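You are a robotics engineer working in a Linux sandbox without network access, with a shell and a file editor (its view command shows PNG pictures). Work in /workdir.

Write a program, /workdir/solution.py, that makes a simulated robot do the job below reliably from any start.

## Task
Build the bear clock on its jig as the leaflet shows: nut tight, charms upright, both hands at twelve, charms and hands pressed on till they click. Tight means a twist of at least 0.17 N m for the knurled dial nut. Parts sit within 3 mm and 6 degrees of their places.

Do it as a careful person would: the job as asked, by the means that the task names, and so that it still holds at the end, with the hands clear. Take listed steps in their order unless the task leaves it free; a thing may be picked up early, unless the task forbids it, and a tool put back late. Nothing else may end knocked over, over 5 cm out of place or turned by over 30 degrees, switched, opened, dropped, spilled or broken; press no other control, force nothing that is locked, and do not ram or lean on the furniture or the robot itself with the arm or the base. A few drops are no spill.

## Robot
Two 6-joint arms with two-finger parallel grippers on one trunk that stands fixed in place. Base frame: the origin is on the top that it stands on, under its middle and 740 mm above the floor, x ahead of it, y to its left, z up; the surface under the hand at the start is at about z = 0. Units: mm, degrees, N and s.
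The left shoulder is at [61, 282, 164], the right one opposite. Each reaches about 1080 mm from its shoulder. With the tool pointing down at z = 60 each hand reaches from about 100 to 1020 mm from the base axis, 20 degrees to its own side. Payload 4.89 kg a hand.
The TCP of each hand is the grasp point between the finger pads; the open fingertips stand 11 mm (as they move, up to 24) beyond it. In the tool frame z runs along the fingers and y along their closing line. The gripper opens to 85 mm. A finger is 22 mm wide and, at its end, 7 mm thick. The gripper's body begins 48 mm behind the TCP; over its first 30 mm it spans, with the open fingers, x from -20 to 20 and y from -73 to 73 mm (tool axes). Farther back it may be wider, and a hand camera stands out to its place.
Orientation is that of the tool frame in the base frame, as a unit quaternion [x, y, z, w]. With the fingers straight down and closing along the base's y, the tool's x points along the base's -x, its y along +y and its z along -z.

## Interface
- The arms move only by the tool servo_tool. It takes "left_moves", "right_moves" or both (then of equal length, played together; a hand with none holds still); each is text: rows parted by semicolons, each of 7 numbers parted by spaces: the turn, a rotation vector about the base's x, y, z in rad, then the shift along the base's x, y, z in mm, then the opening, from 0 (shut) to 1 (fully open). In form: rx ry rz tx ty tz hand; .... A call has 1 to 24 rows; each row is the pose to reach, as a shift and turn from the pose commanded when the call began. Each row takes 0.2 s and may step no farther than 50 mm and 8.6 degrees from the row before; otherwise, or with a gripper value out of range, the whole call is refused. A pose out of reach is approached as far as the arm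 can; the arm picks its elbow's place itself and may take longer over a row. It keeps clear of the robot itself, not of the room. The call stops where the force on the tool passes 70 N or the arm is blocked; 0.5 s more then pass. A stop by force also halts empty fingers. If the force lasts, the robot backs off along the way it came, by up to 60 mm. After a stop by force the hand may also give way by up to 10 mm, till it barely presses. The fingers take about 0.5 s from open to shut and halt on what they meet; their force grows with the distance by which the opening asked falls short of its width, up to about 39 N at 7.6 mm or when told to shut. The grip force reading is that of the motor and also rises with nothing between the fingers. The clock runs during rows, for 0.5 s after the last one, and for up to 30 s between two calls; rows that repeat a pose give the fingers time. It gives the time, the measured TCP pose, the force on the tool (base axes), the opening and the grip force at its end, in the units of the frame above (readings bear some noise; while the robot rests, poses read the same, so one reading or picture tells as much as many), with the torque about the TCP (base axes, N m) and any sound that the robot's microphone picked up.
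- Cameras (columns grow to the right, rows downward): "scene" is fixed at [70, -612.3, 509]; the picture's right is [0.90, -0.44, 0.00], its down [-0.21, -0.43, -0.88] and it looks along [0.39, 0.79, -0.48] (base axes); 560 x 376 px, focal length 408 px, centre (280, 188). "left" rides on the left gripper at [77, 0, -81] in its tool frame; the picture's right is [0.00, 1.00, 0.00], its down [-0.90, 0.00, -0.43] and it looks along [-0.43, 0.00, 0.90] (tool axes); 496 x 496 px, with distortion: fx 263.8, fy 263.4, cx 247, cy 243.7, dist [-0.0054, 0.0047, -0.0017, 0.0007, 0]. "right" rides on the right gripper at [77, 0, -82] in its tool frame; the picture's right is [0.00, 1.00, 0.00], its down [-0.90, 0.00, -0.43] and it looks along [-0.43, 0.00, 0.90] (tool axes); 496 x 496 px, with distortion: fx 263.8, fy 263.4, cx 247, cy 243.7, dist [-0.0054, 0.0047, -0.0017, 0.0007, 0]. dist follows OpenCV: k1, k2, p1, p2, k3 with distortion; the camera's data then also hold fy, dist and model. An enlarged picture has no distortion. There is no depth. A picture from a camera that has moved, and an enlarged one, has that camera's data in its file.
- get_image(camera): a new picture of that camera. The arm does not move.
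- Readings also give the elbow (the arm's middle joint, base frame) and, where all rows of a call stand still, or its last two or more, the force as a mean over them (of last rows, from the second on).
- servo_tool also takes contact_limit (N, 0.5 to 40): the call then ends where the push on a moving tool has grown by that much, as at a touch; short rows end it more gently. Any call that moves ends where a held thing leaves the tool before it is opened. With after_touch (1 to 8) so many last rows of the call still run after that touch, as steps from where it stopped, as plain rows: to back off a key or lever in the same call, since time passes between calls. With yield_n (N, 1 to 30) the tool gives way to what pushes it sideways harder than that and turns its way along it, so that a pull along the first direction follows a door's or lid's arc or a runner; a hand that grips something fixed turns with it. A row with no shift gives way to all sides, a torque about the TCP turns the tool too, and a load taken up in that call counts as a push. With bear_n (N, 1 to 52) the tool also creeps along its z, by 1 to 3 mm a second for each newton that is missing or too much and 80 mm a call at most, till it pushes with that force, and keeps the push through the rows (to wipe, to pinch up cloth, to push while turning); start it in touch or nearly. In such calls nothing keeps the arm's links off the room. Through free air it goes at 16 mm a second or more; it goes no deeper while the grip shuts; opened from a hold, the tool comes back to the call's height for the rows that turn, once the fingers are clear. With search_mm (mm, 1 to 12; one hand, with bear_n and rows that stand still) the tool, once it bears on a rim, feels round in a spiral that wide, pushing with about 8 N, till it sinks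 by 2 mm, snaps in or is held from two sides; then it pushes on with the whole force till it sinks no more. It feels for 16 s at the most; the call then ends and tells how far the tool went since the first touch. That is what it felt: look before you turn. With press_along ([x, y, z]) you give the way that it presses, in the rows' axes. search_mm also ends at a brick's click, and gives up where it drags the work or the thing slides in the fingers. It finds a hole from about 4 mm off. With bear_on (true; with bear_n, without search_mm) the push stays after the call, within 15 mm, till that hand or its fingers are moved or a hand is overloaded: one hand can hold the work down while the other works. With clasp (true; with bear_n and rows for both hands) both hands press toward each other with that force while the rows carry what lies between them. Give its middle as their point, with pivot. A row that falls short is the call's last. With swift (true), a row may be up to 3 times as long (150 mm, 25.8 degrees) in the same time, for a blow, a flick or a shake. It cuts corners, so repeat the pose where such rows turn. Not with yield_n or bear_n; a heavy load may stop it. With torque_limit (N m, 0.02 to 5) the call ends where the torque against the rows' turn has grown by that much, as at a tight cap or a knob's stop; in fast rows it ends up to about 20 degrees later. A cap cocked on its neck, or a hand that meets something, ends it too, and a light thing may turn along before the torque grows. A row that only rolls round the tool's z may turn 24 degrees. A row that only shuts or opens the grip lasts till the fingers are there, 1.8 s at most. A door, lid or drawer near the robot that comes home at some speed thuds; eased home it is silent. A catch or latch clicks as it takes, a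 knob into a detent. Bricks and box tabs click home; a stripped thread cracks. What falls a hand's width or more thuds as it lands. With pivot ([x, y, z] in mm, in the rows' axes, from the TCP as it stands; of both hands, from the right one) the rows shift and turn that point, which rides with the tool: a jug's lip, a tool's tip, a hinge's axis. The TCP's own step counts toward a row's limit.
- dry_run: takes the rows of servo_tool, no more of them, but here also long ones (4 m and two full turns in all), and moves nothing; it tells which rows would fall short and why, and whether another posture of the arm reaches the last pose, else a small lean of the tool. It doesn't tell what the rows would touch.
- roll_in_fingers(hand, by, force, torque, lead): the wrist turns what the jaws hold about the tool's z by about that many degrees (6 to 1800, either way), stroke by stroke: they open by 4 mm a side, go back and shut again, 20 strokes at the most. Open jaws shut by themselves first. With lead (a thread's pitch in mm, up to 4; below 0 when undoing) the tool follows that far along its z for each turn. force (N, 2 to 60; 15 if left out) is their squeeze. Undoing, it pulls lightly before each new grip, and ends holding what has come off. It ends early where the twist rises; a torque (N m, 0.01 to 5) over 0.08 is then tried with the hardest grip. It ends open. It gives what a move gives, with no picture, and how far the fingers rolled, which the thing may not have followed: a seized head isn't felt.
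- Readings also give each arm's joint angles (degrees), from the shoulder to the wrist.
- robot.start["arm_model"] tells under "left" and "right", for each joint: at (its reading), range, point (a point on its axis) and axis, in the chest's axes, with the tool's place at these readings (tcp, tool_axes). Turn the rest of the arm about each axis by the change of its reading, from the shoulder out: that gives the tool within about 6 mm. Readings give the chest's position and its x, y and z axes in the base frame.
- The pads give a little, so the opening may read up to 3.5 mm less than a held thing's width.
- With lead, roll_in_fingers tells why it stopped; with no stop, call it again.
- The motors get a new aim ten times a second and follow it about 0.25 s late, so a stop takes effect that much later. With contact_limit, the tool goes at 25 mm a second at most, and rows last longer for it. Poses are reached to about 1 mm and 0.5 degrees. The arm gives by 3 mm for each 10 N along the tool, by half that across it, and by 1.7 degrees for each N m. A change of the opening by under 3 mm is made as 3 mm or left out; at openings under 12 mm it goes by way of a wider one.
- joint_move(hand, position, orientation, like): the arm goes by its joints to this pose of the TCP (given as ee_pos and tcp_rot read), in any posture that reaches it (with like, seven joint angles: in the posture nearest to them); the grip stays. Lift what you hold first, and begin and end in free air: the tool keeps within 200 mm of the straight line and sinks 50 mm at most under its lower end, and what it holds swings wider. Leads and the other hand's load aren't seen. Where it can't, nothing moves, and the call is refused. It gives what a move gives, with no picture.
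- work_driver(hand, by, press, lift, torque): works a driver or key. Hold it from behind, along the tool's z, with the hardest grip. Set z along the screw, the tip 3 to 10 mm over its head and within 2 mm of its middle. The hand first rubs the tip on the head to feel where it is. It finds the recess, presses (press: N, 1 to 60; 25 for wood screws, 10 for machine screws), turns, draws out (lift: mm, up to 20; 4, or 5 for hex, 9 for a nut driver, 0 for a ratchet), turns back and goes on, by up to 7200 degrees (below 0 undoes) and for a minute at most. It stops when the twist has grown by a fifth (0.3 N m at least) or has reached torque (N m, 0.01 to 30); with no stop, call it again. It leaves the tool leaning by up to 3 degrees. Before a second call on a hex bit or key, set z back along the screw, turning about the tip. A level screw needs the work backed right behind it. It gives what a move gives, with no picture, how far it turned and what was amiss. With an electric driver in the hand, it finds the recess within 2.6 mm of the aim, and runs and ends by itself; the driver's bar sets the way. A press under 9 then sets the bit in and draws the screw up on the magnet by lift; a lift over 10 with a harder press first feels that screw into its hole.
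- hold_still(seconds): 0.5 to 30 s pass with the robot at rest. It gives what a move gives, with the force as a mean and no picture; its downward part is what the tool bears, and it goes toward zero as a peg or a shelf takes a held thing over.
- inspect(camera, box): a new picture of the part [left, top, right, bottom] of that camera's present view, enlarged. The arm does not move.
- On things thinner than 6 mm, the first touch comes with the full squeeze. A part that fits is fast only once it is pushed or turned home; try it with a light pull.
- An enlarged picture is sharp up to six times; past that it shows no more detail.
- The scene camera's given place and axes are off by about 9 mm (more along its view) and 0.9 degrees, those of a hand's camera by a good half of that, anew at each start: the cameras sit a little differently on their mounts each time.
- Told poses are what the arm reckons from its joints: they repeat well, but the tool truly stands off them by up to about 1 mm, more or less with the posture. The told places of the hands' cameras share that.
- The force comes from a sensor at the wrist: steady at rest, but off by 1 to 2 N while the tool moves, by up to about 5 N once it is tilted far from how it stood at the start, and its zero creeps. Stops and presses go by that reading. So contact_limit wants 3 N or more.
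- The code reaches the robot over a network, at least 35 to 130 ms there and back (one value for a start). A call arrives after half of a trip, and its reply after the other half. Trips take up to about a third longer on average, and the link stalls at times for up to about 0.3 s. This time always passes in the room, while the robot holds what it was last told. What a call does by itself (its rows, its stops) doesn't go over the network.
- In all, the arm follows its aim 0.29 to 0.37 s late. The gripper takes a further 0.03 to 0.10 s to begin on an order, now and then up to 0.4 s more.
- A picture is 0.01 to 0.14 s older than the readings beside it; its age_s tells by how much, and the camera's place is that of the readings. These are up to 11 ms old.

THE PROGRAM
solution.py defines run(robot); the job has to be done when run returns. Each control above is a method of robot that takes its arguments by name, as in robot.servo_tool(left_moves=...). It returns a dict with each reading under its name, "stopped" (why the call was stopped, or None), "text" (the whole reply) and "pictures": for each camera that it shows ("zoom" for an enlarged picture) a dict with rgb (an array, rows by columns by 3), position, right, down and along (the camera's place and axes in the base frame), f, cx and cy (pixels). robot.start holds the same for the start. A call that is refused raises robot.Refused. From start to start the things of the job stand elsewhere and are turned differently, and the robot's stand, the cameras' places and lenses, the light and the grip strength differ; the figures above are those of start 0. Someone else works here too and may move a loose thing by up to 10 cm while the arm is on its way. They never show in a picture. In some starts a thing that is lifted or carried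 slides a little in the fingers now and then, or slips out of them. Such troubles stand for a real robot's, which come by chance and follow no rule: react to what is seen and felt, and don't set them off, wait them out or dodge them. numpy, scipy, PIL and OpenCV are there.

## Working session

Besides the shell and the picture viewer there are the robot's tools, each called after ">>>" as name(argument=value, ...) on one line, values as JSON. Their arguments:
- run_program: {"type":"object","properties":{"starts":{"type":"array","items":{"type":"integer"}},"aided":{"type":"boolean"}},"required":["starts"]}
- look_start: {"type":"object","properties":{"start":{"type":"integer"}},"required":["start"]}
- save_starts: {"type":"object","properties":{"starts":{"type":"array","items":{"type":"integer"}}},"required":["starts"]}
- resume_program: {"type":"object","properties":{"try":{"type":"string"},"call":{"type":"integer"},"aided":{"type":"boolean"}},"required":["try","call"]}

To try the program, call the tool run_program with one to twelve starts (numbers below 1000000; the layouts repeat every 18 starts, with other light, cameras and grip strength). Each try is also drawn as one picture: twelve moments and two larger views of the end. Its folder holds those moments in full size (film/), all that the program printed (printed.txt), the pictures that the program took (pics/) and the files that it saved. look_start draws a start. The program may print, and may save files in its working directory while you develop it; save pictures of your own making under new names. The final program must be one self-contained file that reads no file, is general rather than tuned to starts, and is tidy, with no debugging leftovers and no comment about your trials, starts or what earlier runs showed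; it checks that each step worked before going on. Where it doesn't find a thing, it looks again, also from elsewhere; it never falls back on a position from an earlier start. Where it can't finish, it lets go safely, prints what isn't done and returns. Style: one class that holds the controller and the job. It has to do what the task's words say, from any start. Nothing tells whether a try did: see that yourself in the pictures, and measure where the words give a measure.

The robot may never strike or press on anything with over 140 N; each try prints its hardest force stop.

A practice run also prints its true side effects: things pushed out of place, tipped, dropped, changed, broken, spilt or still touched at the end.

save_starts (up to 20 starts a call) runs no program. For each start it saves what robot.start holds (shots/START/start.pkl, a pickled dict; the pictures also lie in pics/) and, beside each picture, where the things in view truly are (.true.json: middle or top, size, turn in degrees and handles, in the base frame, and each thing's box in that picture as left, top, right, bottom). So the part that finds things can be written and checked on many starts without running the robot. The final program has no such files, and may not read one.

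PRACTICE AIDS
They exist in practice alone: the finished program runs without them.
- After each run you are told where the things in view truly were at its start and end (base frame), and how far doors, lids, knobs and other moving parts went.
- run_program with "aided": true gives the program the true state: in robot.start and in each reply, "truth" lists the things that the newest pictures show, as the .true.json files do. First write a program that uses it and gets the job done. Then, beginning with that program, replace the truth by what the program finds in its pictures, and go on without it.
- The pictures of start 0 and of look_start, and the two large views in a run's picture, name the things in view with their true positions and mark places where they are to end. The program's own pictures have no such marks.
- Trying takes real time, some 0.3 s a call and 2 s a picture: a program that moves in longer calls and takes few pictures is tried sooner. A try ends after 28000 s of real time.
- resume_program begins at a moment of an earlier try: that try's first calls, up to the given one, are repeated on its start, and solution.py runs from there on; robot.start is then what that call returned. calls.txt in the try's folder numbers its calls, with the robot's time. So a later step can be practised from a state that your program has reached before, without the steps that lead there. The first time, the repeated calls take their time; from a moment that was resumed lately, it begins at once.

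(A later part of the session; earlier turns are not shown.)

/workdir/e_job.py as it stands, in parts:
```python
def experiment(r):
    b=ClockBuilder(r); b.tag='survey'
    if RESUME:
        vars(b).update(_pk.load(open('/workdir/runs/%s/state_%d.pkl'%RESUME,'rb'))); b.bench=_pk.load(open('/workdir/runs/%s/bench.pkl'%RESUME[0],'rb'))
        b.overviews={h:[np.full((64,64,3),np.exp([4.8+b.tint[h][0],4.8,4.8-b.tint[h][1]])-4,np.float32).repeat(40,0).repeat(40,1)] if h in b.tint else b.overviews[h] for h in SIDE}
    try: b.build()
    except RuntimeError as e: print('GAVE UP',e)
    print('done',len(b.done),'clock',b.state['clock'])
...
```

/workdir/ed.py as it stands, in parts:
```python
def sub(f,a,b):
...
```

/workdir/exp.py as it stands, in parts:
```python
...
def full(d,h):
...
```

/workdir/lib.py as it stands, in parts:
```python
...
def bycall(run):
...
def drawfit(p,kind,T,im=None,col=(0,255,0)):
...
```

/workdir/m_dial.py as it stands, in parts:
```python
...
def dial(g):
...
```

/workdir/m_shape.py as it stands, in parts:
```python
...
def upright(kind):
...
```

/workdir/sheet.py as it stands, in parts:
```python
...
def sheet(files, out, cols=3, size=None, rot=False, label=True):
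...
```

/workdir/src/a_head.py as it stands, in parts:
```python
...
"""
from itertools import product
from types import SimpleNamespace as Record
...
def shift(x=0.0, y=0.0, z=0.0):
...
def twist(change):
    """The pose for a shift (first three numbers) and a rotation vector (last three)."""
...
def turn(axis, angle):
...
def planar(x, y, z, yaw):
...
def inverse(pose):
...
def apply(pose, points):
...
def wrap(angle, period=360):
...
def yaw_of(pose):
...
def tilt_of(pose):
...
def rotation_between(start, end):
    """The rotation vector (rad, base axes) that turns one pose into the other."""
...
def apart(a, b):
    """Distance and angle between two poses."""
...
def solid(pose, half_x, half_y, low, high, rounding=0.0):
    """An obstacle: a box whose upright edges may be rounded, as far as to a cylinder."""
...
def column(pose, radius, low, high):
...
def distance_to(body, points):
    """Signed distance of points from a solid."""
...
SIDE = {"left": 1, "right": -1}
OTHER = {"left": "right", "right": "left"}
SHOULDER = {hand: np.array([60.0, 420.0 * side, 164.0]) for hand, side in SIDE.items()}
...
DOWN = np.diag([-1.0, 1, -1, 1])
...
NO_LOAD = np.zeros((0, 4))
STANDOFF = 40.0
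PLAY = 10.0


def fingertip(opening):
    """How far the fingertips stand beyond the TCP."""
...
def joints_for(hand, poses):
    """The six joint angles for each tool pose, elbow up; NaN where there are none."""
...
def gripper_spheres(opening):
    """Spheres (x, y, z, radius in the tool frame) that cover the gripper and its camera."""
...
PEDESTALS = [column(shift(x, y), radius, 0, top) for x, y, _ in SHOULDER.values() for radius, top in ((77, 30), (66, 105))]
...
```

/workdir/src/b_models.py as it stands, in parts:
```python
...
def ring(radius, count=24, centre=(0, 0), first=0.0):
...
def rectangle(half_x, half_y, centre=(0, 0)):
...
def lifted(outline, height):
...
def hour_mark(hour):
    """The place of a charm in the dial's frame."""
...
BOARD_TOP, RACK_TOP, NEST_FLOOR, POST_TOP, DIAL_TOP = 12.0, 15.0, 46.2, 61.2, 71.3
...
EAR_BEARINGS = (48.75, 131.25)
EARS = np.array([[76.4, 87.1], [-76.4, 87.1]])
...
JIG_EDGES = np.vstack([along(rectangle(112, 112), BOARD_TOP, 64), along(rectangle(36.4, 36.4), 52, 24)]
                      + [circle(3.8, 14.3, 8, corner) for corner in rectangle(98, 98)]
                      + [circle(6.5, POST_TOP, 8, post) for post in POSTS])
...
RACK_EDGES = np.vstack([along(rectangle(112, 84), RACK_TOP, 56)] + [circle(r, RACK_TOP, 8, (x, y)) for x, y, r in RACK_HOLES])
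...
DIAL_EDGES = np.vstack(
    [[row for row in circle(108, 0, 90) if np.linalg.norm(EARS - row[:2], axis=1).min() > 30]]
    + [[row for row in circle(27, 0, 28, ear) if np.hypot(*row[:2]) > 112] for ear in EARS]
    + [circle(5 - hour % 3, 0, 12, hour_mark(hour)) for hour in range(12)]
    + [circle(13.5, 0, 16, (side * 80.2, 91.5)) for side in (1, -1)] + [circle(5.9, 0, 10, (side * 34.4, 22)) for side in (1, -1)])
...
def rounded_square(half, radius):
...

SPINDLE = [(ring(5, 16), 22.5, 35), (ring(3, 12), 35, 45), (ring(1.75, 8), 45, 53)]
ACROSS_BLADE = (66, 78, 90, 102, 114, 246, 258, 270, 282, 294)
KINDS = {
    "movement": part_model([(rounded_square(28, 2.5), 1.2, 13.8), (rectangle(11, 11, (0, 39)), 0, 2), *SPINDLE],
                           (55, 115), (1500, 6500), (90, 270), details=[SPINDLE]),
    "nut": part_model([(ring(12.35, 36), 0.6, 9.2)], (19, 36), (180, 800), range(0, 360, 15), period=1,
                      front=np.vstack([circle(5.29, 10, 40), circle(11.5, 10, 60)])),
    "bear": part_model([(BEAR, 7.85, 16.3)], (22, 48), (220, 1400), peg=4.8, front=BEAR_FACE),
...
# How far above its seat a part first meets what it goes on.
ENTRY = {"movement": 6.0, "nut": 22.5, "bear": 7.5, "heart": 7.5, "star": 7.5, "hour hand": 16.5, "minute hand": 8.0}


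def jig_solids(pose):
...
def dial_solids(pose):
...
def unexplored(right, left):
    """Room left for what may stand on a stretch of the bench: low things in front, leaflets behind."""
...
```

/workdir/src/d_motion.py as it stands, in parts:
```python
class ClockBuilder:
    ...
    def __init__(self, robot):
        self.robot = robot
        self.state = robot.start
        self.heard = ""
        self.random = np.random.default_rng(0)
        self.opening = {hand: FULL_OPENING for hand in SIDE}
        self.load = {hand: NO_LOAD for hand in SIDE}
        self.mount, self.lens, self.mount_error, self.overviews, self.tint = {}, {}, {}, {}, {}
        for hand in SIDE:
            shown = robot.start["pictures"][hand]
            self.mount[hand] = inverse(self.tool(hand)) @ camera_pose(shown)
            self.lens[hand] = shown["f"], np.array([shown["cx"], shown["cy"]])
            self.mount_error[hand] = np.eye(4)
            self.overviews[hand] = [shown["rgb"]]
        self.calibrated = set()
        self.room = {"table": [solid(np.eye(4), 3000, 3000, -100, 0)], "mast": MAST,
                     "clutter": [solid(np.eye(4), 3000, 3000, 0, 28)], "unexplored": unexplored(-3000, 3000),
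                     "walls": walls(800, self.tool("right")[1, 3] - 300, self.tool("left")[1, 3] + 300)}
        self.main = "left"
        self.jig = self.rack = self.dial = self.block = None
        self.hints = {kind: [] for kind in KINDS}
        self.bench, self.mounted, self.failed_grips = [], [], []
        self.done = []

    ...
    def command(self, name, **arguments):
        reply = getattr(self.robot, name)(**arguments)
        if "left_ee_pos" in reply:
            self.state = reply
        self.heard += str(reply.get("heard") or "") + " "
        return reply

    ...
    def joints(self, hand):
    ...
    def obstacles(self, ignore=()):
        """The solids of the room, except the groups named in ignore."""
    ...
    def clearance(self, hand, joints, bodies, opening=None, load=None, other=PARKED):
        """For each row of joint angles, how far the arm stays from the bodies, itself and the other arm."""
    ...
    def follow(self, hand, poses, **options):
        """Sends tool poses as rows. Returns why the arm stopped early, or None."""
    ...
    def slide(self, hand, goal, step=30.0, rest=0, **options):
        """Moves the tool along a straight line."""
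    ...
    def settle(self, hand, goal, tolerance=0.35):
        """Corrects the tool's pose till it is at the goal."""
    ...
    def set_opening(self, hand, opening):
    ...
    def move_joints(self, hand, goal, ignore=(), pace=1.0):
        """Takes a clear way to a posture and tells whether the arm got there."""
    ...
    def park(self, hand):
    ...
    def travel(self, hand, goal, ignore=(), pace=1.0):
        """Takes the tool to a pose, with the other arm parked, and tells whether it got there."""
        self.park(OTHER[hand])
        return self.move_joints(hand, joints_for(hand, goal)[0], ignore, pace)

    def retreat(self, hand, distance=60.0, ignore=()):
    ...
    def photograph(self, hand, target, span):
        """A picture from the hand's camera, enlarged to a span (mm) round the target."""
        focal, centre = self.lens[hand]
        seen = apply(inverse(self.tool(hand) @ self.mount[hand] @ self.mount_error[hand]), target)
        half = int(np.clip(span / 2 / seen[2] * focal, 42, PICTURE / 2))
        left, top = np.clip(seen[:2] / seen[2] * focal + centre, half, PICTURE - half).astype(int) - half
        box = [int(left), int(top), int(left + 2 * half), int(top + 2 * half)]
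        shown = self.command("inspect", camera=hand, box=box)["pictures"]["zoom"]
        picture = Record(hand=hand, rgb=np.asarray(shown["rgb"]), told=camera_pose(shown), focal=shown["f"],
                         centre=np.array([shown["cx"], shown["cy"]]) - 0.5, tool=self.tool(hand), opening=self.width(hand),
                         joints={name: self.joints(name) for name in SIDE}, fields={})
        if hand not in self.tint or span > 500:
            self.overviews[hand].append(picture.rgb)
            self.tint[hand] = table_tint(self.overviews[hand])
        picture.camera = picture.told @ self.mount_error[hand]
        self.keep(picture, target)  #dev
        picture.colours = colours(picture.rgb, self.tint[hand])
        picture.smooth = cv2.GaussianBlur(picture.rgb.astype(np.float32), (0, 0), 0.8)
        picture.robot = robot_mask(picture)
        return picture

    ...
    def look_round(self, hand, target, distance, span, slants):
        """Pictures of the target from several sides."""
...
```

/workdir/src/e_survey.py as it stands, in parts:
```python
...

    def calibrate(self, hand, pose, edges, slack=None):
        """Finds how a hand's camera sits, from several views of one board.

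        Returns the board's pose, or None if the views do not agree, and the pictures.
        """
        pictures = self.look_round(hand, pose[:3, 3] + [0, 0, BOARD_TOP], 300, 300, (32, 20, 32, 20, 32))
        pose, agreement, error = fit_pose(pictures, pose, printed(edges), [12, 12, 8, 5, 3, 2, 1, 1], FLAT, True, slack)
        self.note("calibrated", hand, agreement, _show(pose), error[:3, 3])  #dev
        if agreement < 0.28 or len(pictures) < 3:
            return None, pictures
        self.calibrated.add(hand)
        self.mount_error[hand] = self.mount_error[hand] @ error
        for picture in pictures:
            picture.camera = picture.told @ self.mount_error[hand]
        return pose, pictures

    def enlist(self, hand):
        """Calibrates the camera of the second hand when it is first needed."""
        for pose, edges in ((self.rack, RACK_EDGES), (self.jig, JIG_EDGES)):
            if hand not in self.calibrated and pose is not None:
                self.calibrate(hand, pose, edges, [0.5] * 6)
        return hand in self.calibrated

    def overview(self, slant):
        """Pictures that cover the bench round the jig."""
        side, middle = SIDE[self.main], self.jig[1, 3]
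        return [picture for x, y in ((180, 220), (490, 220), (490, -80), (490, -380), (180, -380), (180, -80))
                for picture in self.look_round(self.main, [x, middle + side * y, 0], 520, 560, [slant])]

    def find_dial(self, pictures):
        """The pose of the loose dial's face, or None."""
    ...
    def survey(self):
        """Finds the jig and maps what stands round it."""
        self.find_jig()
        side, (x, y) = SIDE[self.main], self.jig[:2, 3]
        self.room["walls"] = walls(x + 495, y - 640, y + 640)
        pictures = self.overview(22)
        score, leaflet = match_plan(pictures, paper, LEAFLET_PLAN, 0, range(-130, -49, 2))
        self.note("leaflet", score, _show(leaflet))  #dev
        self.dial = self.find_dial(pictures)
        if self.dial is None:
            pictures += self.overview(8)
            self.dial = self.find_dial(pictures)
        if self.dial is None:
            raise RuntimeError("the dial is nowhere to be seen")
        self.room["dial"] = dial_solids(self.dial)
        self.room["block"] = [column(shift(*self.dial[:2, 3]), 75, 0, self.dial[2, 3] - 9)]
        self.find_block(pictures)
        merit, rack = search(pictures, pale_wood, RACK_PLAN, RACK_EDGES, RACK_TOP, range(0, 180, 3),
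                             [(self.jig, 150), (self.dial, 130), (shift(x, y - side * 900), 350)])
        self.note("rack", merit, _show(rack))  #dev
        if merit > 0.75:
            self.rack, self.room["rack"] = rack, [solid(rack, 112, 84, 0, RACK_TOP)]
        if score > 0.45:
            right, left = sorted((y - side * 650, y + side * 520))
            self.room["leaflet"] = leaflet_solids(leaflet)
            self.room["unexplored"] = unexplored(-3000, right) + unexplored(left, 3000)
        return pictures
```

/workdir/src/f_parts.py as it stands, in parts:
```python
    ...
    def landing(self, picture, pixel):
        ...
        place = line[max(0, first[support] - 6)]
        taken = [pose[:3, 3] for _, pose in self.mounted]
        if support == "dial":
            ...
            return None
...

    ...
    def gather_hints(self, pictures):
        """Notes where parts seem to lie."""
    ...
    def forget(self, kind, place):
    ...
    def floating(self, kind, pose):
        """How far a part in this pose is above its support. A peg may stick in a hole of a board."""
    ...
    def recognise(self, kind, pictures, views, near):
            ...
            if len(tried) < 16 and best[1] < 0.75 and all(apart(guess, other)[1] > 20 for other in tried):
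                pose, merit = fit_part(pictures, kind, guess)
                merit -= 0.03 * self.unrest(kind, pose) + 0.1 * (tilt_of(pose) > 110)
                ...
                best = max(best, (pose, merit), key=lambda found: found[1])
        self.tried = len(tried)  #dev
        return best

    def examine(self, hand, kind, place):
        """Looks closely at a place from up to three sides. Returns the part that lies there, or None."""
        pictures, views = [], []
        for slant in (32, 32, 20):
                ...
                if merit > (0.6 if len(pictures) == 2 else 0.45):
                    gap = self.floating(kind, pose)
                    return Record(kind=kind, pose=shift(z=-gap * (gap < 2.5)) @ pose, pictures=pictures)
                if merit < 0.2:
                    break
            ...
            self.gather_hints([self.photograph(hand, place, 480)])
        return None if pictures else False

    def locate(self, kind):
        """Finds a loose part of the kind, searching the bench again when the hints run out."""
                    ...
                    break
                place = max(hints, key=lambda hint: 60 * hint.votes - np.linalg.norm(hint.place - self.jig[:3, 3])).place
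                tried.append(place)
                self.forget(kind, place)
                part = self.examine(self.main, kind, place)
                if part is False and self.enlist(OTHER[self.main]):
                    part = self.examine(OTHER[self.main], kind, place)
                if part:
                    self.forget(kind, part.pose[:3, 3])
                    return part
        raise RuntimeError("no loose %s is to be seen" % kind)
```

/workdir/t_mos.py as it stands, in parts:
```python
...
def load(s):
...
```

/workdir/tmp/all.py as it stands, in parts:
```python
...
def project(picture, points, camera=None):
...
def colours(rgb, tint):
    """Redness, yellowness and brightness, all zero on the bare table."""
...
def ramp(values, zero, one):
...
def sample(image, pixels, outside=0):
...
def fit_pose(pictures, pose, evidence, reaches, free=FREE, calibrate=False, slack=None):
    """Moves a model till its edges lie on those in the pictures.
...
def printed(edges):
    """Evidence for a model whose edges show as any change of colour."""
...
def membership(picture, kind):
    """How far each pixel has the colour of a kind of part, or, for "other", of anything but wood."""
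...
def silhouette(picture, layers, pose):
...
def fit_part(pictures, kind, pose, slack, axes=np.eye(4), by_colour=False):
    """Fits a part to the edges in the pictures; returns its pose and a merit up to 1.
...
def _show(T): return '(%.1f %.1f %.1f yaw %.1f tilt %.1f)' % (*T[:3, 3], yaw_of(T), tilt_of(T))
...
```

```bash
cd /workdir && export OMP_NUM_THREADS=1 && python3 - <<'E'
from ed import sub
f='/workdir/src/b_models.py'
sub(f,'SPINDLE = [(ring(5, 16), 22.5, 35), (ring(3, 12), 35, 45), (ring(1.75, 8), 45, 53)]','SPINDLE = [(ring(5, 16), 23.3, 33.7), (ring(3.1, 12), 33.7, 45.1), (ring(1.5, 8), 45.1, 53.2)]')
sub(f,'(rounded_square(28, 2.5), 1.2, 13.8), (rectangle(11, 11, (0, 39)), 0, 2)','(rounded_square(28, 3), 2.9, 14.2), (rectangle(10.2, 11.7, (0, 37.7)), 3, 4)')

f='/workdir/src/d_motion.py'
sub(f,'''            self.state = reply
''','''            self.state, self.at_rest = reply, name == "hold_still"
''')
sub(f,'''        self.heard = ""
''','''        self.at_rest, self.heard = True, ""
''')
sub(f,'self.main = "left"','self.main = self.active = "left"')
sub(f,'''        self.park(OTHER[hand])
''','''        self.park(OTHER[hand])
        self.active = hand
''')
sub(f,'''        focal, centre = self.lens[hand]
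''','''        if not self.at_rest:
            self.command("hold_still", seconds=0.5)
        focal, centre = self.lens[hand]
''')

f='/workdir/src/e_survey.py'
a=open(f).read(); i=a.index('    def enlist('); j=a.index('    def overview(')
a=a[:i]+a[j:]
a=a.replace('''            self.room["unexplored"] = unexplored(-3000, right) + unexplored(left, 3000)
        return pictures
''','''            self.room["unexplored"] = unexplored(-3000, right) + unexplored(left, 3000)
        self.bench = pictures
        self.gather_hints(pictures)
        for pose, edges in ((self.jig, JIG_EDGES), (self.rack, RACK_EDGES)):
            if len(self.calibrated) < 2 and pose is not None and np.linalg.norm(pose[:3, 3] - SHOULDER[OTHER[self.main]]) < 1050:
                self.calibrate(OTHER[self.main], pose, edges)
''').replace('def calibrate(self, hand, pose, edges, slack=None):','def calibrate(self, hand, pose, edges):').replace('FLAT, True, slack)','FLAT, True)')
open(f,'w').write(a)

f='/workdir/src/f_parts.py'
sub(f,'taken = [pose[:3, 3] for _, pose in self.mounted]','taken = [(self.dial @ offset)[:3, 3] for _, offset in self.mounted]')
sub(f,'pose, merit = fit_part(pictures, kind, guess)','pose, merit = fit_part(pictures, kind, guess, (50, 50, 50, 8, 8, 40), by_colour=True)')
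sub(f,'''        self.tried = len(tried)  #dev
        return best
''','''        self.tried = len(tried)  #dev
        if best[1] > 0.3 and tilt_of(best[0]) < 6:
            level = fit_part(pictures, kind, planar(*best[0][:3, 3], yaw_of(best[0])), (3, 3, 3, 0.01, 0.01, 5))
            return level if level[1] > best[1] - 0.08 else best
        return best
''')
sub(f,'''                part = self.examine(self.main, kind, place)
                if part is False and self.enlist(OTHER[self.main]):
                    part = self.examine(OTHER[self.main], kind, place)
                if part:
                    self.forget(kind, part.pose[:3, 3])
                    return part
''','''                for hand in sorted(self.calibrated, key=lambda hand: self.awkwardness(hand, place)):
                    part, looks = self.examine(hand, kind, place)
                    if part:
                        self.forget(kind, part.pose[:3, 3])
                        return part
                    if looks > 1:
                        break
''')
sub(f,'Returns the part that lies there, or None."""','Returns the part there, or None, and the number of looks."""')
sub(f,'pictures=pictures)\n','pictures=pictures), len(pictures)\n')
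sub(f,'return None if pictures else False','return None, len(pictures)')
sub(f,'''    def locate(self, kind):''','''    def awkwardness(self, hand, place):
        """A cost for working at a place with a hand: close to its base, far out, or after a change of arms."""
        distance = np.linalg.norm((place - SHOULDER[hand])[:2])
        return 5 * ramp(distance, 270, 170) + 4 * ramp(distance, 850, 920) + 1.5 * (hand != self.active)

    def locate(self, kind):''')
E
cat > src/g_grasp.py <<'E'

    # ------------------------------------------------------------------------ picking up and putting down

    def gripper_gaps(self, tools, opening, bodies):
        """For each tool pose, how far the gripper stays from the bodies."""
        local = gripper_spheres(opening)
        centres = local[:, :3] @ tools[:, :3, :3].transpose(0, 2, 1) + tools[:, None, :3, 3]
        near = [body for body in bodies if distance_to(body, tools[:, :3, 3]).min() < 190]
        return np.min([(distance_to(body, centres) - local[:, 3] - 4 * (local[:, 3] > 10)).min(1) for body in near], 0)

    def reachable(self, hand, tools, opening, bodies, margin=0.7):
        return self.clearance(hand, joints_for(hand, tools), bodies, opening, NO_LOAD).min() > margin

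    def round_seat(self, kind):
        """The obstacles that count while a part is being seated."""
        return self.obstacles(["clutter", "spindle", "movement"] + ["jig"] * (kind == "movement"))

    def can_seat(self, hand, kind, seated, width, margin):
        return (self.reachable(hand, [seated, shift(z=50) @ seated], width + 5, self.round_seat(kind), margin)
                and self.reachable(hand, shift(z=-15) @ seated, width, []))

    def crowd(self, part):
        """Points round a part at which all its pictures show some other thing."""
        steps = np.arange(-54, 55, 3.0)
        points = apply(part.pose, KINDS[part.kind].middle) + np.array(list(product(steps, steps, (-8, -3, 2, 7))))
        points = points[points[:, 2] > 1]
        for picture in part.pictures:
            own = cv2.dilate(silhouette(picture, KINDS[part.kind].layers, part.pose), np.ones((15, 15), np.uint8)) > 0
            if len(points):
                points = points[sample(membership(picture, "other") * ~own * (1 - picture.robot), project(picture, points)) > 0.6]
        return points

    def grip_costs(self, part, tools, widths):
        """What it costs to take a part with the tool in each pose: for leaning, for neighbours and for earlier failures."""
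        costs, crowd = np.degrees(np.arccos(np.clip(-tools[:, 2, 2], -1, 1))) / 25, self.crowd(part)
        for index, (tool, width) in enumerate(zip(tools, widths)):
            x, y, z = apply(inverse(tool), crowd).T
            costs[index] += min(40, ((np.abs(x) < 13) & (np.abs(y) < (width + PLAY) / 2 + 9) & (z < fingertip(width) + 1)).sum()) / 4
        for failed in self.failed_grips:
            costs += 3 * (np.linalg.norm(tools[:, :3, 3] - failed[:3, 3], axis=1) < 25) * (np.abs(tools[:, :3, 1] @ failed[:3, 1]) > 0.95)
        return costs

    def grip_choices(self, part, seat):
        """Clear ways to take a part, the best first: (hand, grip, whether it can go straight to its seat)."""
        grips = [grip for grip in KINDS[part.kind].grips if (part.pose @ grip.pose)[2, 2] < -0.3]
        local = np.array([grip.pose for grip in grips])
        widths, pitches, costs = np.array([(grip.width, grip.pitch, grip.cost) for grip in grips]).T
        tools, place = part.pose @ local, part.pose[:3, 3]
        bodies = self.obstacles(["clutter"] + ["movement"] * (part.kind == "movement"))
        bodies += [column(shift(*hint.place), 17, -10, 9) for group in self.hints.values() for hint in group
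                   if 60 < np.linalg.norm(hint.place - place) < 200]
        usable, direct = np.ones(len(grips), bool), np.abs(pitches) <= 10 * (part.kind not in ("movement", "nut"))
        for width in np.unique(widths.round()):
            group = widths.round() == width
            usable[group] = np.minimum(*(self.gripper_gaps(tools[group], width + extra, bodies) for extra in (0, PLAY))) > 0.9
            group &= usable & direct
            if group.any():
                direct[group] = self.gripper_gaps(seat @ local[group], width + 5, self.round_seat(part.kind)) > 0.9
        costs[usable] += self.grip_costs(part, tools[usable], widths[usable])
        costs += np.maximum(pitches / 25, -pitches / 12)
        choices = []
        for hand in self.calibrated:
            at_part, at_seat = joints_for(hand, tools)[:, 5], joints_for(hand, seat @ local)[:, 5]
            fetching = costs + self.awkwardness(hand, place) + np.abs(at_part - self.joints(hand)[5]) / 300
            seating = fetching + self.awkwardness(hand, seat[:3, 3]) + np.abs(at_seat - at_part) / 300 + np.abs(pitches) / 10
            choices += [(fetching[index] + 7.5, index, hand, False) for index in np.flatnonzero(usable & np.isfinite(fetching))]
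            choices += [(seating[index] - part.relayed * 20, index, hand, True) for index in np.flatnonzero(usable & direct & np.isfinite(seating))]
        for cost, index, hand, straight in sorted(choices):
            tool, width = tools[index], widths[index]
            way = [tool, tool @ shift(z=-20), tool @ shift(z=-STANDOFF), shift(z=12) @ tool @ shift(z=-STANDOFF)]
            if self.reachable(hand, way, width + PLAY, bodies) and (not straight or self.can_seat(hand, part.kind, seat @ local[index], width, 0.7)):
                self.note("grip", hand, straight, "cost", cost, "dir", round(yaw_of(local[index] @ DOWN)), "pitch", pitches[index], "own", grips[index].cost)  #dev
                yield hand, grips[index], straight

    def holding(self, hand):
        return self.width(hand) > 6 and self.opening[hand] == 0

    def let_go(self, hand, play=7.0):
        self.set_opening(hand, self.width(hand) + play)
        self.load[hand] = NO_LOAD

    def carry(self, hand, points, radius):
        self.load[hand] = np.c_[points, np.full(len(points), radius)]

    def close_on(self, hand, goal, width):
        """Feels forward to a pose and shuts the fingers. Tells whether they hold something of the width."""
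        opening = self.opening[hand]
        self.slide(hand, goal @ shift(z=-20))
        self.slide(hand, goal, step=4, rest=1, contact_limit=6)
        self.note("down", (self.tool(hand) - goal)[:3, 3], self.state["stopped"] is not None)  #dev
        if apart(self.tool(hand), goal)[0] < 2.5:
            self.set_opening(hand, 0)
            self.note("shut", self.width(hand), width)  #dev
            if abs(self.width(hand) - width) < 4:
                return True
            self.set_opening(hand, opening)
        self.failed_grips.append(goal)
        self.slide(hand, goal @ shift(z=-STANDOFF), step=15)
        return False

    def pick(self, hand, part, grip):
        """From the stand-off, checks that the part is still there and lifts it. Tells whether it is held."""
        model = KINDS[part.kind]
        picture = self.photograph(hand, apply(part.pose, model.middle), model.length[1] + 45)
        pose, merit = fit_part([picture], part.kind, part.pose, (4, 4, 0.02, 0.02, 0.02, 3))
        self.note("standoff", merit, _show(pose), (pose - part.pose)[:3, 3])  #dev
        if merit < 0.4 or not self.close_on(hand, pose @ grip.pose, grip.width):
            return False
        self.follow(hand, [shift(z=rise) @ pose @ grip.pose @ shift(z=-back) for rise, back in ((4, 0), (12, 0), (12, 18), (12, STANDOFF))])
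        self.carry(hand, apply(inverse(grip.pose), model.hull[::len(model.hull) // 24]), 3)
        return self.holding(hand)

    def measure_held(self, hand, kind, held):
        """How a part sits in the fingers, starting from how it is thought to; None if it cannot be told."""
        model = KINDS[kind]
        picture = self.photograph(hand, apply(self.tool(hand) @ held, model.middle), model.length[1] + 25)
        tool, pads = self.tool(hand), shift(z=fingertip(self.width(hand)) - 3)
        best = fit_part([picture], kind, tool @ held, (2, 2, 2, 0.03, 0.03, 5), tool)
        first = best[1]  #dev
        for x, z, angle in product((0, -4, 4), (0, 4), (0, -15, 15)):
            if best[1] < 0.7 or (x, z, angle) == (0, 0, 0):
                guess = tool @ shift(x, 0, z) @ pads @ turn("y", angle) @ inverse(pads) @ held
                pose, merit = fit_part([picture], kind, guess, (3, 3, 3, 0.5, 5, 10), tool)
                best = max(best, (pose, merit - 0.06), key=lambda found: found[1])
        self.note("held", first, best[1], apply(inverse(tool) @ best[0], model.middle) - apply(held, model.middle), np.degrees(rotation_between(held, inverse(tool) @ best[0])))  #dev
        return inverse(tool) @ best[0] if best[1] > 0.35 else None

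    def free_spots(self, seat):
        """Places on the bare table from which a hand can take a part to the seat, the best first."""
        hand = min(self.calibrated, key=lambda hand: self.awkwardness(hand, seat[:3, 3]) - 1.4 * (hand != self.active))
        spots = np.array([(x, self.jig[1, 3] - SIDE[self.main] * y, 0) for x in range(180, 601, 20) for y in range(-200, 501, 20)], float)
        spots = spots[np.abs(np.linalg.norm(spots - SHOULDER[hand], axis=1) - 570) < 240]
        room = np.min([distance_to(body, spots + [0, 0, 5]) for body in self.obstacles(("table", "clutter")) + PEDESTALS], 0)
        for group in self.hints.values():
            for hint in group:
                room = np.minimum(room, np.linalg.norm(spots - hint.place, axis=1) - 35)
        bare = np.zeros(len(spots))
        around = spots[:, None] + lifted(np.vstack([ring(12, 6), ring(26, 12), ring(40, 18)]), 0)
        for picture in self.bench:
            table = (np.hypot(picture.colours[..., 0], picture.colours[..., 1]) < 0.12) * (1 - picture.robot)
            bare = np.maximum(bare, sample(table.astype(np.float32), project(picture, around)).mean(1))
        merit = np.minimum(room, 70) + 300 * bare - np.linalg.norm(spots - seat[:3, 3], axis=1) / 20 + self.random.uniform(0, 10, len(spots))
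        return spots[room > 20][np.argsort(-merit[room > 20])]

    def set_down(self, hand, kind, held, seat):
        """Puts the held part on a free spot, as nearly face up as the gripper allows."""
        model, opening, bodies = KINDS[kind], self.width(hand) + 7, self.obstacles(("clutter",))
        face, spheres, spots = held[:3, 2], gripper_spheres(opening), self.free_spots(seat)
        wanted = np.degrees(np.arctan2(face[0], -face[2]))
        spots = spots[np.linalg.norm(spots - SHOULDER[hand], axis=1) < 900][:40]
        for short, spot, yaw in product((0, 20, 40, 60, 80), spots, self.random.permutation(12) * 30):
            tool = turn("z", yaw) @ turn("y", wanted - np.sign(wanted) * min(short, abs(wanted))) @ DOWN
            if short == 0:
                tool = twist([0, 0, 0, *np.degrees(np.cross(tool[:3, :3] @ face, [0, 0, 1]))]) @ tool
            lowest = apply(tool @ held, model.hull)[:, 2].min()
            drop = max(0.0, lowest + 1 - (apply(tool, spheres[:, :3])[:, 2] - 1.2 * spheres[:, 3]).min())
            tool = shift(*(spot - apply(tool @ held, model.middle))[:2], drop - lowest) @ tool
            way = [shift(z=45) @ tool, tool, shift(z=8) @ tool @ shift(z=-STANDOFF)]
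            if drop < 1.5 + short / 5 and self.reachable(hand, way, opening, bodies, 0.5) and self.travel(hand, way[0]):
                self.note("set down", spot, "short", short, "lean", wanted, "drop", drop)  #dev
                self.slide(hand, shift(z=6) @ tool)
                self.slide(hand, shift(z=-3 * (drop == 0)) @ tool, step=1.2, contact_limit=3.5)
                self.let_go(hand)
                self.slide(hand, way[2], step=15)
                self.hints[kind].append(Record(place=spot + [0, 0, 10], votes=RELAYED))
                return
            if not self.holding(hand):
                return self.recover(hand, kind, self.tool(hand)[:3, 3])
        raise RuntimeError("there is no room to put the %s down" % kind)

    def recover(self, hand, kind, place):
        """After a part was missed or lost: looks afresh round the place where it was."""
        self.note("RECOVER", kind, place, self.state["stopped"])  #dev
        self.load[hand] = NO_LOAD
        if self.opening[hand] == 0:
            self.set_opening(hand, 25)
        self.forget(kind, place)
        self.gather_hints(self.look_round(hand, [*place[:2], 10], 360, 480, [25, 25]))
E
cat > src/h_fit.py <<'E'

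    # ------------------------------------------------------------------------ fitting small parts

    def seat_of(self, kind, offset):
        return (self.jig if kind == "movement" else self.dial) @ offset

    def sight_seat(self, hand, kind, offset, hiding):
        """Measures a seat from where the hand is, by the jig or the dial; the part itself is at hiding."""
        seat = self.seat_of(kind, offset)
        picture = self.photograph(hand, seat[:3, 3], 340)
        for name, pose in [(kind, hiding)] + [(name, self.dial @ place) for name, place in self.mounted]:
            picture.robot[cv2.dilate(silhouette(picture, KINDS[name].layers, pose), np.ones((5, 5), np.uint8)) > 0] = 1
        base, agreement, _ = fit_pose([picture], seat @ inverse(offset), printed(JIG_EDGES if kind == "movement" else DIAL_EDGES),
                                      [5, 4, 3, 2, 1.5, 1, 0.7], slack=[3, 3, 1, 0.1, 0.1, 3])
        self.note("base", agreement, _show(base))  #dev
        if agreement < 0.4:
            return seat
        if kind != "movement":
            self.dial = planar(*base[:2, 3], DIAL_TOP, yaw_of(base))
        return base @ offset

    def hold_over(self, hand, kind, offset, held):
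        """Carries a part over its seat and measures both.

        Returns how the part is held, and the tool's pose with the part seated, which is None
        where the part sits too badly in the fingers.
        """
        above = shift(z=ENTRY[kind] + 24) @ self.seat_of(kind, offset) @ inverse(held)
        measured = self.measure_held(hand, kind, held) if self.travel(hand, above) and self.holding(hand) else None
        if measured is None:
            return held, None
        seat = self.sight_seat(hand, kind, offset, self.tool(hand) @ measured)
        if KINDS[kind].period == 1:
            measured = measured @ turn("z", yaw_of(inverse(self.tool(hand) @ measured) @ seat))
        seated = seat @ inverse(measured)
        fits = tilt_of(seated @ DOWN) < (5 if kind == "nut" else 25) and self.can_seat(hand, kind, seated, self.width(hand), -1.5)
        return measured, seated if fits else None

    def bring(self, kind, offset):
        """Fetches a part to above its seat. Returns the hand, how the part is held and the tool's pose with it seated."""
        for _ in range(10):
            part, seat = self.locate(kind), self.seat_of(kind, offset)
            for _, (hand, grip, straight) in zip(range(8), self.grip_choices(part, seat)):
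                self.set_opening(hand, grip.width + PLAY)
                if self.travel(hand, part.pose @ grip.pose @ shift(z=-STANDOFF), ["movement"] * (kind == "movement")):
                    break
            else:
                self.note("NO GRIP", kind, _show(part.pose))  #dev
                continue
            if not self.pick(hand, part, grip):
                self.recover(hand, kind, part.pose[:3, 3])
                continue
            if kind == "movement":
                self.room["movement"] = []
            if straight:
                held, seated = self.hold_over(hand, kind, offset, inverse(grip.pose))
                if seated is not None:
                    return hand, held, seated
            else:
                held = self.measure_held(hand, kind, inverse(grip.pose))
            self.put_aside(hand, kind, inverse(grip.pose) if held is None else held, seat)
        raise RuntimeError("the %s cannot be brought to its place" % kind)

    def put_aside(self, hand, kind, held, seat):
        if self.holding(hand):
            self.set_down(hand, kind, held, seat)
        else:
            self.recover(hand, kind, self.tool(hand)[:3, 3])

    def clicked(self):
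        return self.heard.rfind("snap") > self.heard.rfind("pop")

    def push(self, hand, seated, force):
        """Pushes down toward a pose till the force is felt. Returns by how much the tool is short."""
        goal = shift(z=-3 - force / 3) @ seated
        self.slide(hand, goal, step=max(1.0, apart(self.tool(hand), goal)[0] / 21), contact_limit=force)
        self.note("pushed", force, (self.tool(hand) - seated)[:3, 3], self.heard.split(), self.state["stopped"] is None and self.state["text"][-330:])  #dev
        return self.tool(hand)[2, 3] - seated[2, 3]

    def insert(self, hand, kind, seated, feel):
        """Lowers the held part into its seat; with feel, it feels round for the way in. Tells whether it is in."""
        force, above = 22 if kind in CLICKING else 7, shift(z=ENTRY[kind] + 3) @ seated
        self.slide(hand, above)
        self.settle(hand, above)
        self.heard = ""
        short = self.push(hand, seated, force)
        if feel and short > 2.5 and not self.clicked() and self.holding(hand):
            self.follow(hand, [self.tool(hand)] * 2, bear_n=force, search_mm=3, press_along=[0, 0, -1])
            short = self.tool(hand)[2, 3] - seated[2, 3]
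            self.note("SEARCHED", (self.tool(hand) - seated)[:3, 3], self.heard.split())  #dev
        if kind in CLICKING and short < 4.5 and not self.clicked():
            short = self.push(hand, seated, 32)
        return short < 2.5 or self.clicked()

    def place(self, kind, offset):
        """Brings a part into its seat and lets go. Returns the hand and how it held the part, or None."""
        hand, held, seated = self.bring(kind, offset)
        for attempt in range(3):
            if self.insert(hand, kind, seated, attempt > 0):
                self.let_go(hand, 6)
                self.slide(hand, shift(z=STANDOFF) @ self.tool(hand), step=12)
                return hand, held
            self.slide(hand, shift(z=ENTRY[kind] + 24) @ seated, step=10)
            held, seated = self.hold_over(hand, kind, offset, held)
            if seated is None:
                break
        self.put_aside(hand, kind, held, self.seat_of(kind, offset))
        return None

    def inspect_seat(self, hand, kind, offset):
        """From above a seat: its pose and that of the part in it, which is None if none is seen."""
        model = KINDS[kind]
        seat = self.sight_seat(hand, kind, offset, self.seat_of(kind, offset))
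        picture = self.photograph(hand, apply(seat, model.middle), model.length[1] + 30)
        best = None, 0.4
        for yaw in (0, -8, 8, -16, 16, -26, 26):
            if best[1] < 0.65:
                found = fit_part([picture], kind, seat @ turn("z", yaw), (0.15, 0.15, 2, 0.05, 0.05, 6))
                best = max(best, found, key=lambda one: one[1])
        self.note("seated", kind, best[1], best[0] is not None and _show(inverse(seat) @ best[0]))  #dev
        return seat, best[0]

    def turn_home(self, hand, pose, seat, held, width):
        """Takes a seated part again and turns it upright."""
        start = planar(*seat[:2, 3], pose[2, 3], yaw_of(pose)) @ inverse(held)
        self.slide(hand, start @ shift(z=-STANDOFF))
        if self.close_on(hand, start, width):
            self.slide(hand, planar(*seat[:2, 3], pose[2, 3], yaw_of(seat)) @ inverse(held), rest=2)
            self.let_go(hand, 6)
            self.slide(hand, shift(z=STANDOFF) @ self.tool(hand), step=12)

    def press_on(self, hand, kind, seat):
        """Presses on the top of a part with the fingertips."""
        above, opening = self.tool(hand), self.opening[hand]
        touching = planar(*apply(seat, [0, 0, KINDS[kind].layers[0][2] + 0.5 + fingertip(0)]), yaw_of(above @ DOWN)) @ DOWN
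        self.set_opening(hand, 6)
        self.slide(hand, shift(z=9) @ touching, rest=1)
        self.push(hand, touching, 38)
        self.slide(hand, above, step=12)
        self.set_opening(hand, opening)

    def fit(self, kind, offset):
        """Mounts a part, and retouches it till a picture shows that it sits right. Returns the hand."""
        for _ in range(4):
            placed = self.place(kind, offset)
            if placed is None:
                continue
            hand, held = placed
            for attempt in range(4):
                seat, pose = self.inspect_seat(hand, kind, offset)
                if pose is None and not self.clicked():
                    break
                error = np.eye(4) if pose is None else inverse(seat) @ pose
                if abs(wrap(yaw_of(error), KINDS[kind].period)) > (3 if attempt < 2 else 5):
                    self.note("TURN HOME")  #dev
                    self.turn_home(hand, pose, seat, held, self.opening[hand] - 6)
                elif kind in CLICKING and not self.clicked() and (attempt < 2 or error[2, 3] > 0.8):
                    self.note("PRESS ON")  #dev
                    self.press_on(hand, kind, seat)
                else:
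                    return hand
            if self.clicked():
                break
            self.recover(hand, kind, seat[:3, 3])
        raise RuntimeError("the %s does not sit right in its place" % kind)
E
cat > src/i_dial.py <<'E'

    # ------------------------------------------------------------------------ the dial

    def relocate_dial(self, hand):
        """Looks at the loose dial afresh."""
        pictures = self.look_round(hand, self.dial[:3, 3], 400, 480, (25, 25))
        pose, agreement, _ = fit_pose(pictures, self.dial, printed(DIAL_EDGES), [8, 5, 3, 2, 1])
        self.note("dial again", agreement, _show(pose))  #dev
        for slant in (None, 22, 35):
            if agreement < 0.5:
                pose = self.find_dial(self.overview(slant) if slant else pictures)
                agreement = float(pose is not None)
        if pose is None:
            raise RuntimeError("the dial is nowhere to be seen")
        self.dial, self.room["dial"] = pose, dial_solids(pose)

    def take_dial(self, hand, grip):
        """Grips the dial by an ear. Tells whether it is held."""
        self.set_opening(hand, 80)
        if not self.travel(hand, self.dial @ grip @ shift(z=-STANDOFF)):
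            return False
        picture = self.photograph(hand, self.dial[:3, 3], 900)
        pose, agreement, _ = fit_pose([picture], self.dial, printed(DIAL_EDGES), [4, 3, 2, 1], slack=[3, 3, 1, 0.3, 0.3, 3])
        self.note("dial standoff", agreement, _show(pose))  #dev
        if agreement < 0.4:
            return False
        self.dial = pose
        return self.close_on(hand, pose @ grip, 53.6)

    def measure_held_dial(self, hand, held):
        """How the dial hangs in the fingers, or None."""
        picture = self.photograph(hand, apply(self.tool(hand), [40, 0, 0]), 900)
        tool = self.tool(hand)
        fits = [fit_pose([picture], tool @ turn("y", droop) @ held, printed(DIAL_EDGES), [6, 4, 3, 2, 1, 0.7]) for droop in (0, -6, 6, -12, 12)]
        pose, agreement, _ = max(fits, key=lambda found: found[1])
        self.note("dial held", agreement, _show(pose), _show(inverse(tool @ held) @ pose))  #dev
        if agreement < 0.4:
            return None
        held = inverse(tool) @ pose
        self.carry(hand, apply(held, lifted(np.vstack([ring(104, 40), ring(60, 14), [[0, 0]], *(ring(22, 8, ear) for ear in EARS)]), -4.5)), 6)
        return held

    def seat_dial(self, hand, grip, seat):
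        """Carries the gripped dial over the spindle and lowers it on to the boss."""
        held = inverse(grip)
        self.slide(hand, shift(z=max(60, 150 - self.dial[2, 3])) @ self.tool(hand), step=8, rest=2)
        self.room["dial"] = []
        for height in (70, 48, 48):
            measured = self.measure_held_dial(hand, held) if self.holding(hand) else None
            if measured is None:
                return
            held = measured
            self.move_joints(hand, joints_for(hand, shift(z=height) @ seat @ inverse(held))[0], pace=0.5)
        seated = seat @ inverse(held)
        self.settle(hand, shift(z=48) @ seated)
        self.slide(hand, seated, step=3, rest=2, contact_limit=5)
        for radius in (1.0, 2.0, 3.0, None):
            measured = self.measure_held_dial(hand, held)
            if radius is None or measured is None or (self.tool(hand) @ measured)[2, 3] < DIAL_TOP + 2.5:
                break
            self.note("WIGGLE", radius)  #dev
            self.follow(hand, [seat @ planar(x, y, 0, radius * (-1) ** (step // 3)) @ inverse(held)
                               for step, (x, y) in enumerate(ring(radius, 18))] + [seated] * 2)
        self.dial, self.room["dial"] = seat, dial_solids(seat)
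        self.let_go(hand, 16)
        self.slide(hand, self.tool(hand) @ shift(z=-STANDOFF - 10), step=10)

    def sight_spindle(self, hand):
        """The dial's seat, from how the movement lies in its nest."""
        nest = self.jig @ shift(z=NEST_FLOOR)
        pictures = self.look_round(hand, apply(nest, [0, 0, 20]), 240, 170, (28, 28))
        pose, merit = fit_part(pictures, "movement", nest, (2, 2, 1, 0.02, 0.02, 2))
        self.note("spindle", merit, _show(inverse(nest) @ pose))  #dev
        return planar(*(pose if merit > 0.4 else nest)[:2, 3], DIAL_TOP, yaw_of(pose if merit > 0.4 else nest))

    def mount_dial(self):
        hand, origin = self.main, self.dial[:3, 3]
        seat = self.sight_spindle(hand)
        for _ in range(6):
            self.relocate_dial(hand)
            distance, angle = apart(self.dial, seat)
            if distance < 3 and angle < 4:
                self.gather_hints(self.look_round(hand, [*origin[:2], 20], 420, 520, (25,)))
                return
            bodies = self.obstacles(("clutter", "dial"))
            around_seat = self.obstacles(("clutter", "dial", "jig", "spindle"))
            grips = [turn("z", bearing) @ shift(114.5, 0, 3.5) @ turn("z", flip) @ DOWN for flip in (0, 180) for bearing in EAR_BEARINGS]
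            grips = [grip for grip in grips if self.reachable(hand, [self.dial @ grip, shift(z=90) @ self.dial @ grip], 54, bodies)
                     and self.reachable(hand, [seat @ grip, shift(z=80) @ seat @ grip], 80, around_seat)]
            self.note("dial grips", len(grips))  #dev
            if grips and self.take_dial(hand, grips[0]):
                self.seat_dial(hand, grips[0], seat)
        raise RuntimeError("the dial does not go on to the movement")
E
rm src/h_job.py
cat > src/j_job.py <<'E'

    # ------------------------------------------------------------------------ the job

    def mount_movement(self):
        self.fit("movement", shift(z=NEST_FLOOR))
        del self.hints["movement"]
        self.room["movement"] = []
        self.room["spindle"] = [column(self.jig, 6, 0, NEST_FLOOR + 53), solid(self.jig, 28, 28, 0, NEST_FLOOR + 16)]

    def mount_nut(self):
        hand = self.fit("nut", shift(z=5.7))
        tool = planar(*self.dial[:2, 3], DIAL_TOP + 8.2 + fingertip(25), yaw_of(self.tool(hand) @ DOWN)) @ DOWN
        self.set_opening(hand, 38)
        self.slide(hand, tool, step=8, contact_limit=8)
        self.settle(hand, tool)
        for _ in range(6):
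            reply = self.command("roll_in_fingers", hand=hand, by=720, force=15, torque=0.25, lead=1.0)
            self.note("rolled", self.tool(hand)[:3, 3], reply.get("fingers rolled"), reply["stopped"])  #dev
            if "torque asked" in str(reply["stopped"]):
                break
        self.opening[hand] = self.width(hand)
        self.slide(hand, shift(z=STANDOFF) @ self.tool(hand), step=12)
        self.inspect_seat(hand, "nut", np.eye(4))
        self.mounted.append(("nut", np.eye(4)))
        self.room["mounted"] = [column(self.dial, 12.5, 0, 10)]
        del self.hints["nut"]

    def mount(self, kind, offset):
        self.fit(kind, offset)
        self.mounted.append((kind, offset))
        pose, (outline, _, top) = self.dial @ offset, KINDS[kind].layers[0]
        self.room["mounted"].append(column(pose, np.linalg.norm(outline, axis=1).max(), 0, top))

    def steps(self):
        yield "movement", self.mount_movement
        yield "dial", self.mount_dial
        yield "nut", self.mount_nut
        for first, kind in enumerate(("bear", "heart", "star")):
            for hour in range(first, 12, 3):
                yield "%s at %d" % (kind, hour or 12), partial(self.mount, kind, shift(*hour_mark(hour), -7.5))
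        yield "hour hand", partial(self.mount, "hour hand", shift(z=11.7))
        yield "minute hand", partial(self.mount, "minute hand", shift(z=21.5))

    def build(self):
        if self.jig is None:  #dev
         self.survey()
        for name, step in self.steps():
            if name in self.done: continue  #dev
            self.snap(name)  #dev
            self.tag = name  #dev
            step()
            self.done.append(name)
        self.park(self.active)
E
python3 - <<'E'
from ed import sub
sub('/workdir/src/a_head.py','from itertools import product','from functools import partial\nfrom itertools import product')
sub('/workdir/src/a_head.py','PLAY = 10.0\n','PLAY = 10.0\nRELAYED = 100\n')
sub('/workdir/src/b_models.py','"minute hand": 8.0}\n','"minute hand": 8.0}\nCLICKING = ("bear", "heart", "star", "hour hand", "minute hand")\n')
f='/workdir/src/f_parts.py'
sub(f,'''                place = max(hints, key=lambda hint: 60 * hint.votes - np.linalg.norm(hint.place - self.jig[:3, 3])).place
''','''                hint = max(hints, key=lambda hint: 25 * hint.votes - np.linalg.norm(hint.place - self.jig[:3, 3]))
                place = hint.place
''')
sub(f,'''                        self.forget(kind, part.pose[:3, 3])
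''','''                        self.forget(kind, part.pose[:3, 3])
                        part.relayed = hint.votes >= RELAYED
''')
sub(f,'''                    gap = self.floating(kind, pose)
''','''                    if KINDS[kind].period == 1 and tilt_of(pose) > 90:
                        pose = pose @ turn("x", 180) @ shift(z=-2 * KINDS[kind].middle[2])
                    gap = self.floating(kind, pose)
''')
sub('/workdir/e_job.py',"        b.overviews=","        b.__dict__.setdefault('active','left'); b.at_rest=False\n        b.overviews=")
E
cat > t_re.py <<'E'
"replay the single-picture fits of a run offline with the present code"
from lib import *
import re
run=sys.argv[1]; P=bycall(run); L=open(f'runs/{run}/log.txt').read().split('\n'); kind=None; ims=[]
for l in L:
    w=l.split()
    if len(w)<3: continue
    n=int(w[0])
    if w[2]=='=====': kind=' '.join(w[3:]).split(' at')[0]
    if w[2]=='examined' and 'yaw' in l:
        v=[float(x) for x in re.findall(r"\('\((\S+) (\S+) (\S+) yaw (\S+) tilt (\S+)\)",l)[0]]; T=planar(v[0],v[1],0 if v[2]<4 else 7.5,v[3]) if v[4]<5 else None
    if w[2]=='standoff' and T is not None:
        p=P[n]; S,m=fit_part([p],kind,T,(4,4,.02,.02,.02,3)); print(n,kind,'was',w[3],'now %.2f'%m,(S-T)[:2,3],round(wrap(yaw_of(S)-yaw_of(T)),1))
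        if m<0.6: ims.append(drawfit(p,kind,S))
if ims: sheet(ims[:8],'tmp/a.png',4,360)
E
python3 t_re.py 020_start12; python3 t_fit.py nut,bear,heart,star,"hour hand","minute hand"
```

```text
34 movement was 0.4 now 0.60 [-0.39  0.24] -0.4
90 nut was 0.65 now 0.59 [0.79 0.17] 0.2
127 bear was 0.0 now 0.15 [-0.84  0.6 ] 2.7
162 bear was 0.83 now 0.80 [-0.52  0.44] -0.3
209 bear was 0.82 now 0.85 [-0.55 -1.09] 0.1
236 bear was 0.82 now 0.76 [0.62 0.14] 0.2
279 heart was 0.82 now 0.83 [0.17 0.35] 0.3
303 heart was 0.09 now 0.20 [-0.31 -0.32] 3.7
313 heart was 0.8 now 0.88 [ 0.56 -0.42] 0.4
331 heart was 0.76 now 0.86 [ 0.82 -0.66] 0.6
370 heart was 0.77 now 0.75 [-0.1  -1.12] -0.6
395 heart was 0.85 now 0.84 [ 0.47 -0.8 ] -0.0
420 star was 0.71 now 0.71 [0.07 0.32] 0.1
444 star was 0.64 now 0.66 [0.08 0.34] 0.2
464 star was 0.77 now 0.82 [ 0.53 -0.46] 0.0
489 star was 0.59 now 0.39 [ 0.46 -1.32] -0.0
506 star was 0.76 now 0.78 [0.44 0.07] 0.3
532 star was 0.73 now 0.68 [0.56 0.5 ] -0.1
562 hour hand was 0.31 now 0.88 [-0.09  1.02] 0.0
572 hour hand was 0.74 now 0.90 [0.19 0.39] -0.1
591 hour hand was 0.27 now 0.85 [-0.12  0.5 ] -0.1
601 hour hand was 0.32 now 0.88 [-0.04  0.33] -0.1
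611 hour hand was 0.23 now 0.82 [-0.21  0.33] -0.1
621 hour hand was 0.32 now 0.88 [-0.19  0.5 ] -0.1
631 hour hand was 0.29 now 0.89 [-0.07  0.31] -0.2
641 hour hand was 0.25 now 0.90 [-0.04  0.47] -0.2
651 hour hand was 0.24 now 0.87 [-0.07  0.65] -0.1
661 hour hand was 0.26 now 0.88 [0.03 0.29] -0.1
nut 0.7s 0.73 0.69 0.72 0.69 0.69 0.75 0.66
bear 0.5s 0.81 0.83 0.83 0.69 0.72 0.68 0.00? 0.79 0.77 0.85 0.74 0.00? 0.00? 0.80 0.82 0.80? 0.82 0.79 0.85 0.83 0.78 0.21? 0.16? 0.81 0.79 0.81 0.86 0.77 0.78 0.78
heart 0.5s 0.82 0.79 0.83 0.84 0.77 0.75 0.70 0.73 0.80 0.79? 0.76? 0.89 0.78 0.86 0.82? 0.84? 0.81 0.83 0.76 0.71 0.78 0.82 0.83 0.71 0.78 0.78 0.70
star 0.4s 0.74 0.79 0.84 0.78 0.71 0.71 0.72 0.71 0.76? 0.78 0.79 0.78 0.74? 0.83 0.75 0.74? 0.71 0.76 0.74 0.74 0.67 0.82 0.81 0.81 0.57 0.83 0.78 0.80
hour hand 0.3s 0.91 0.93 0.96 0.91 0.94 0.86
minute hand 0.3s 0.85? 0.86? 0.86 0.91 0.87? 0.76? 0.83?
```

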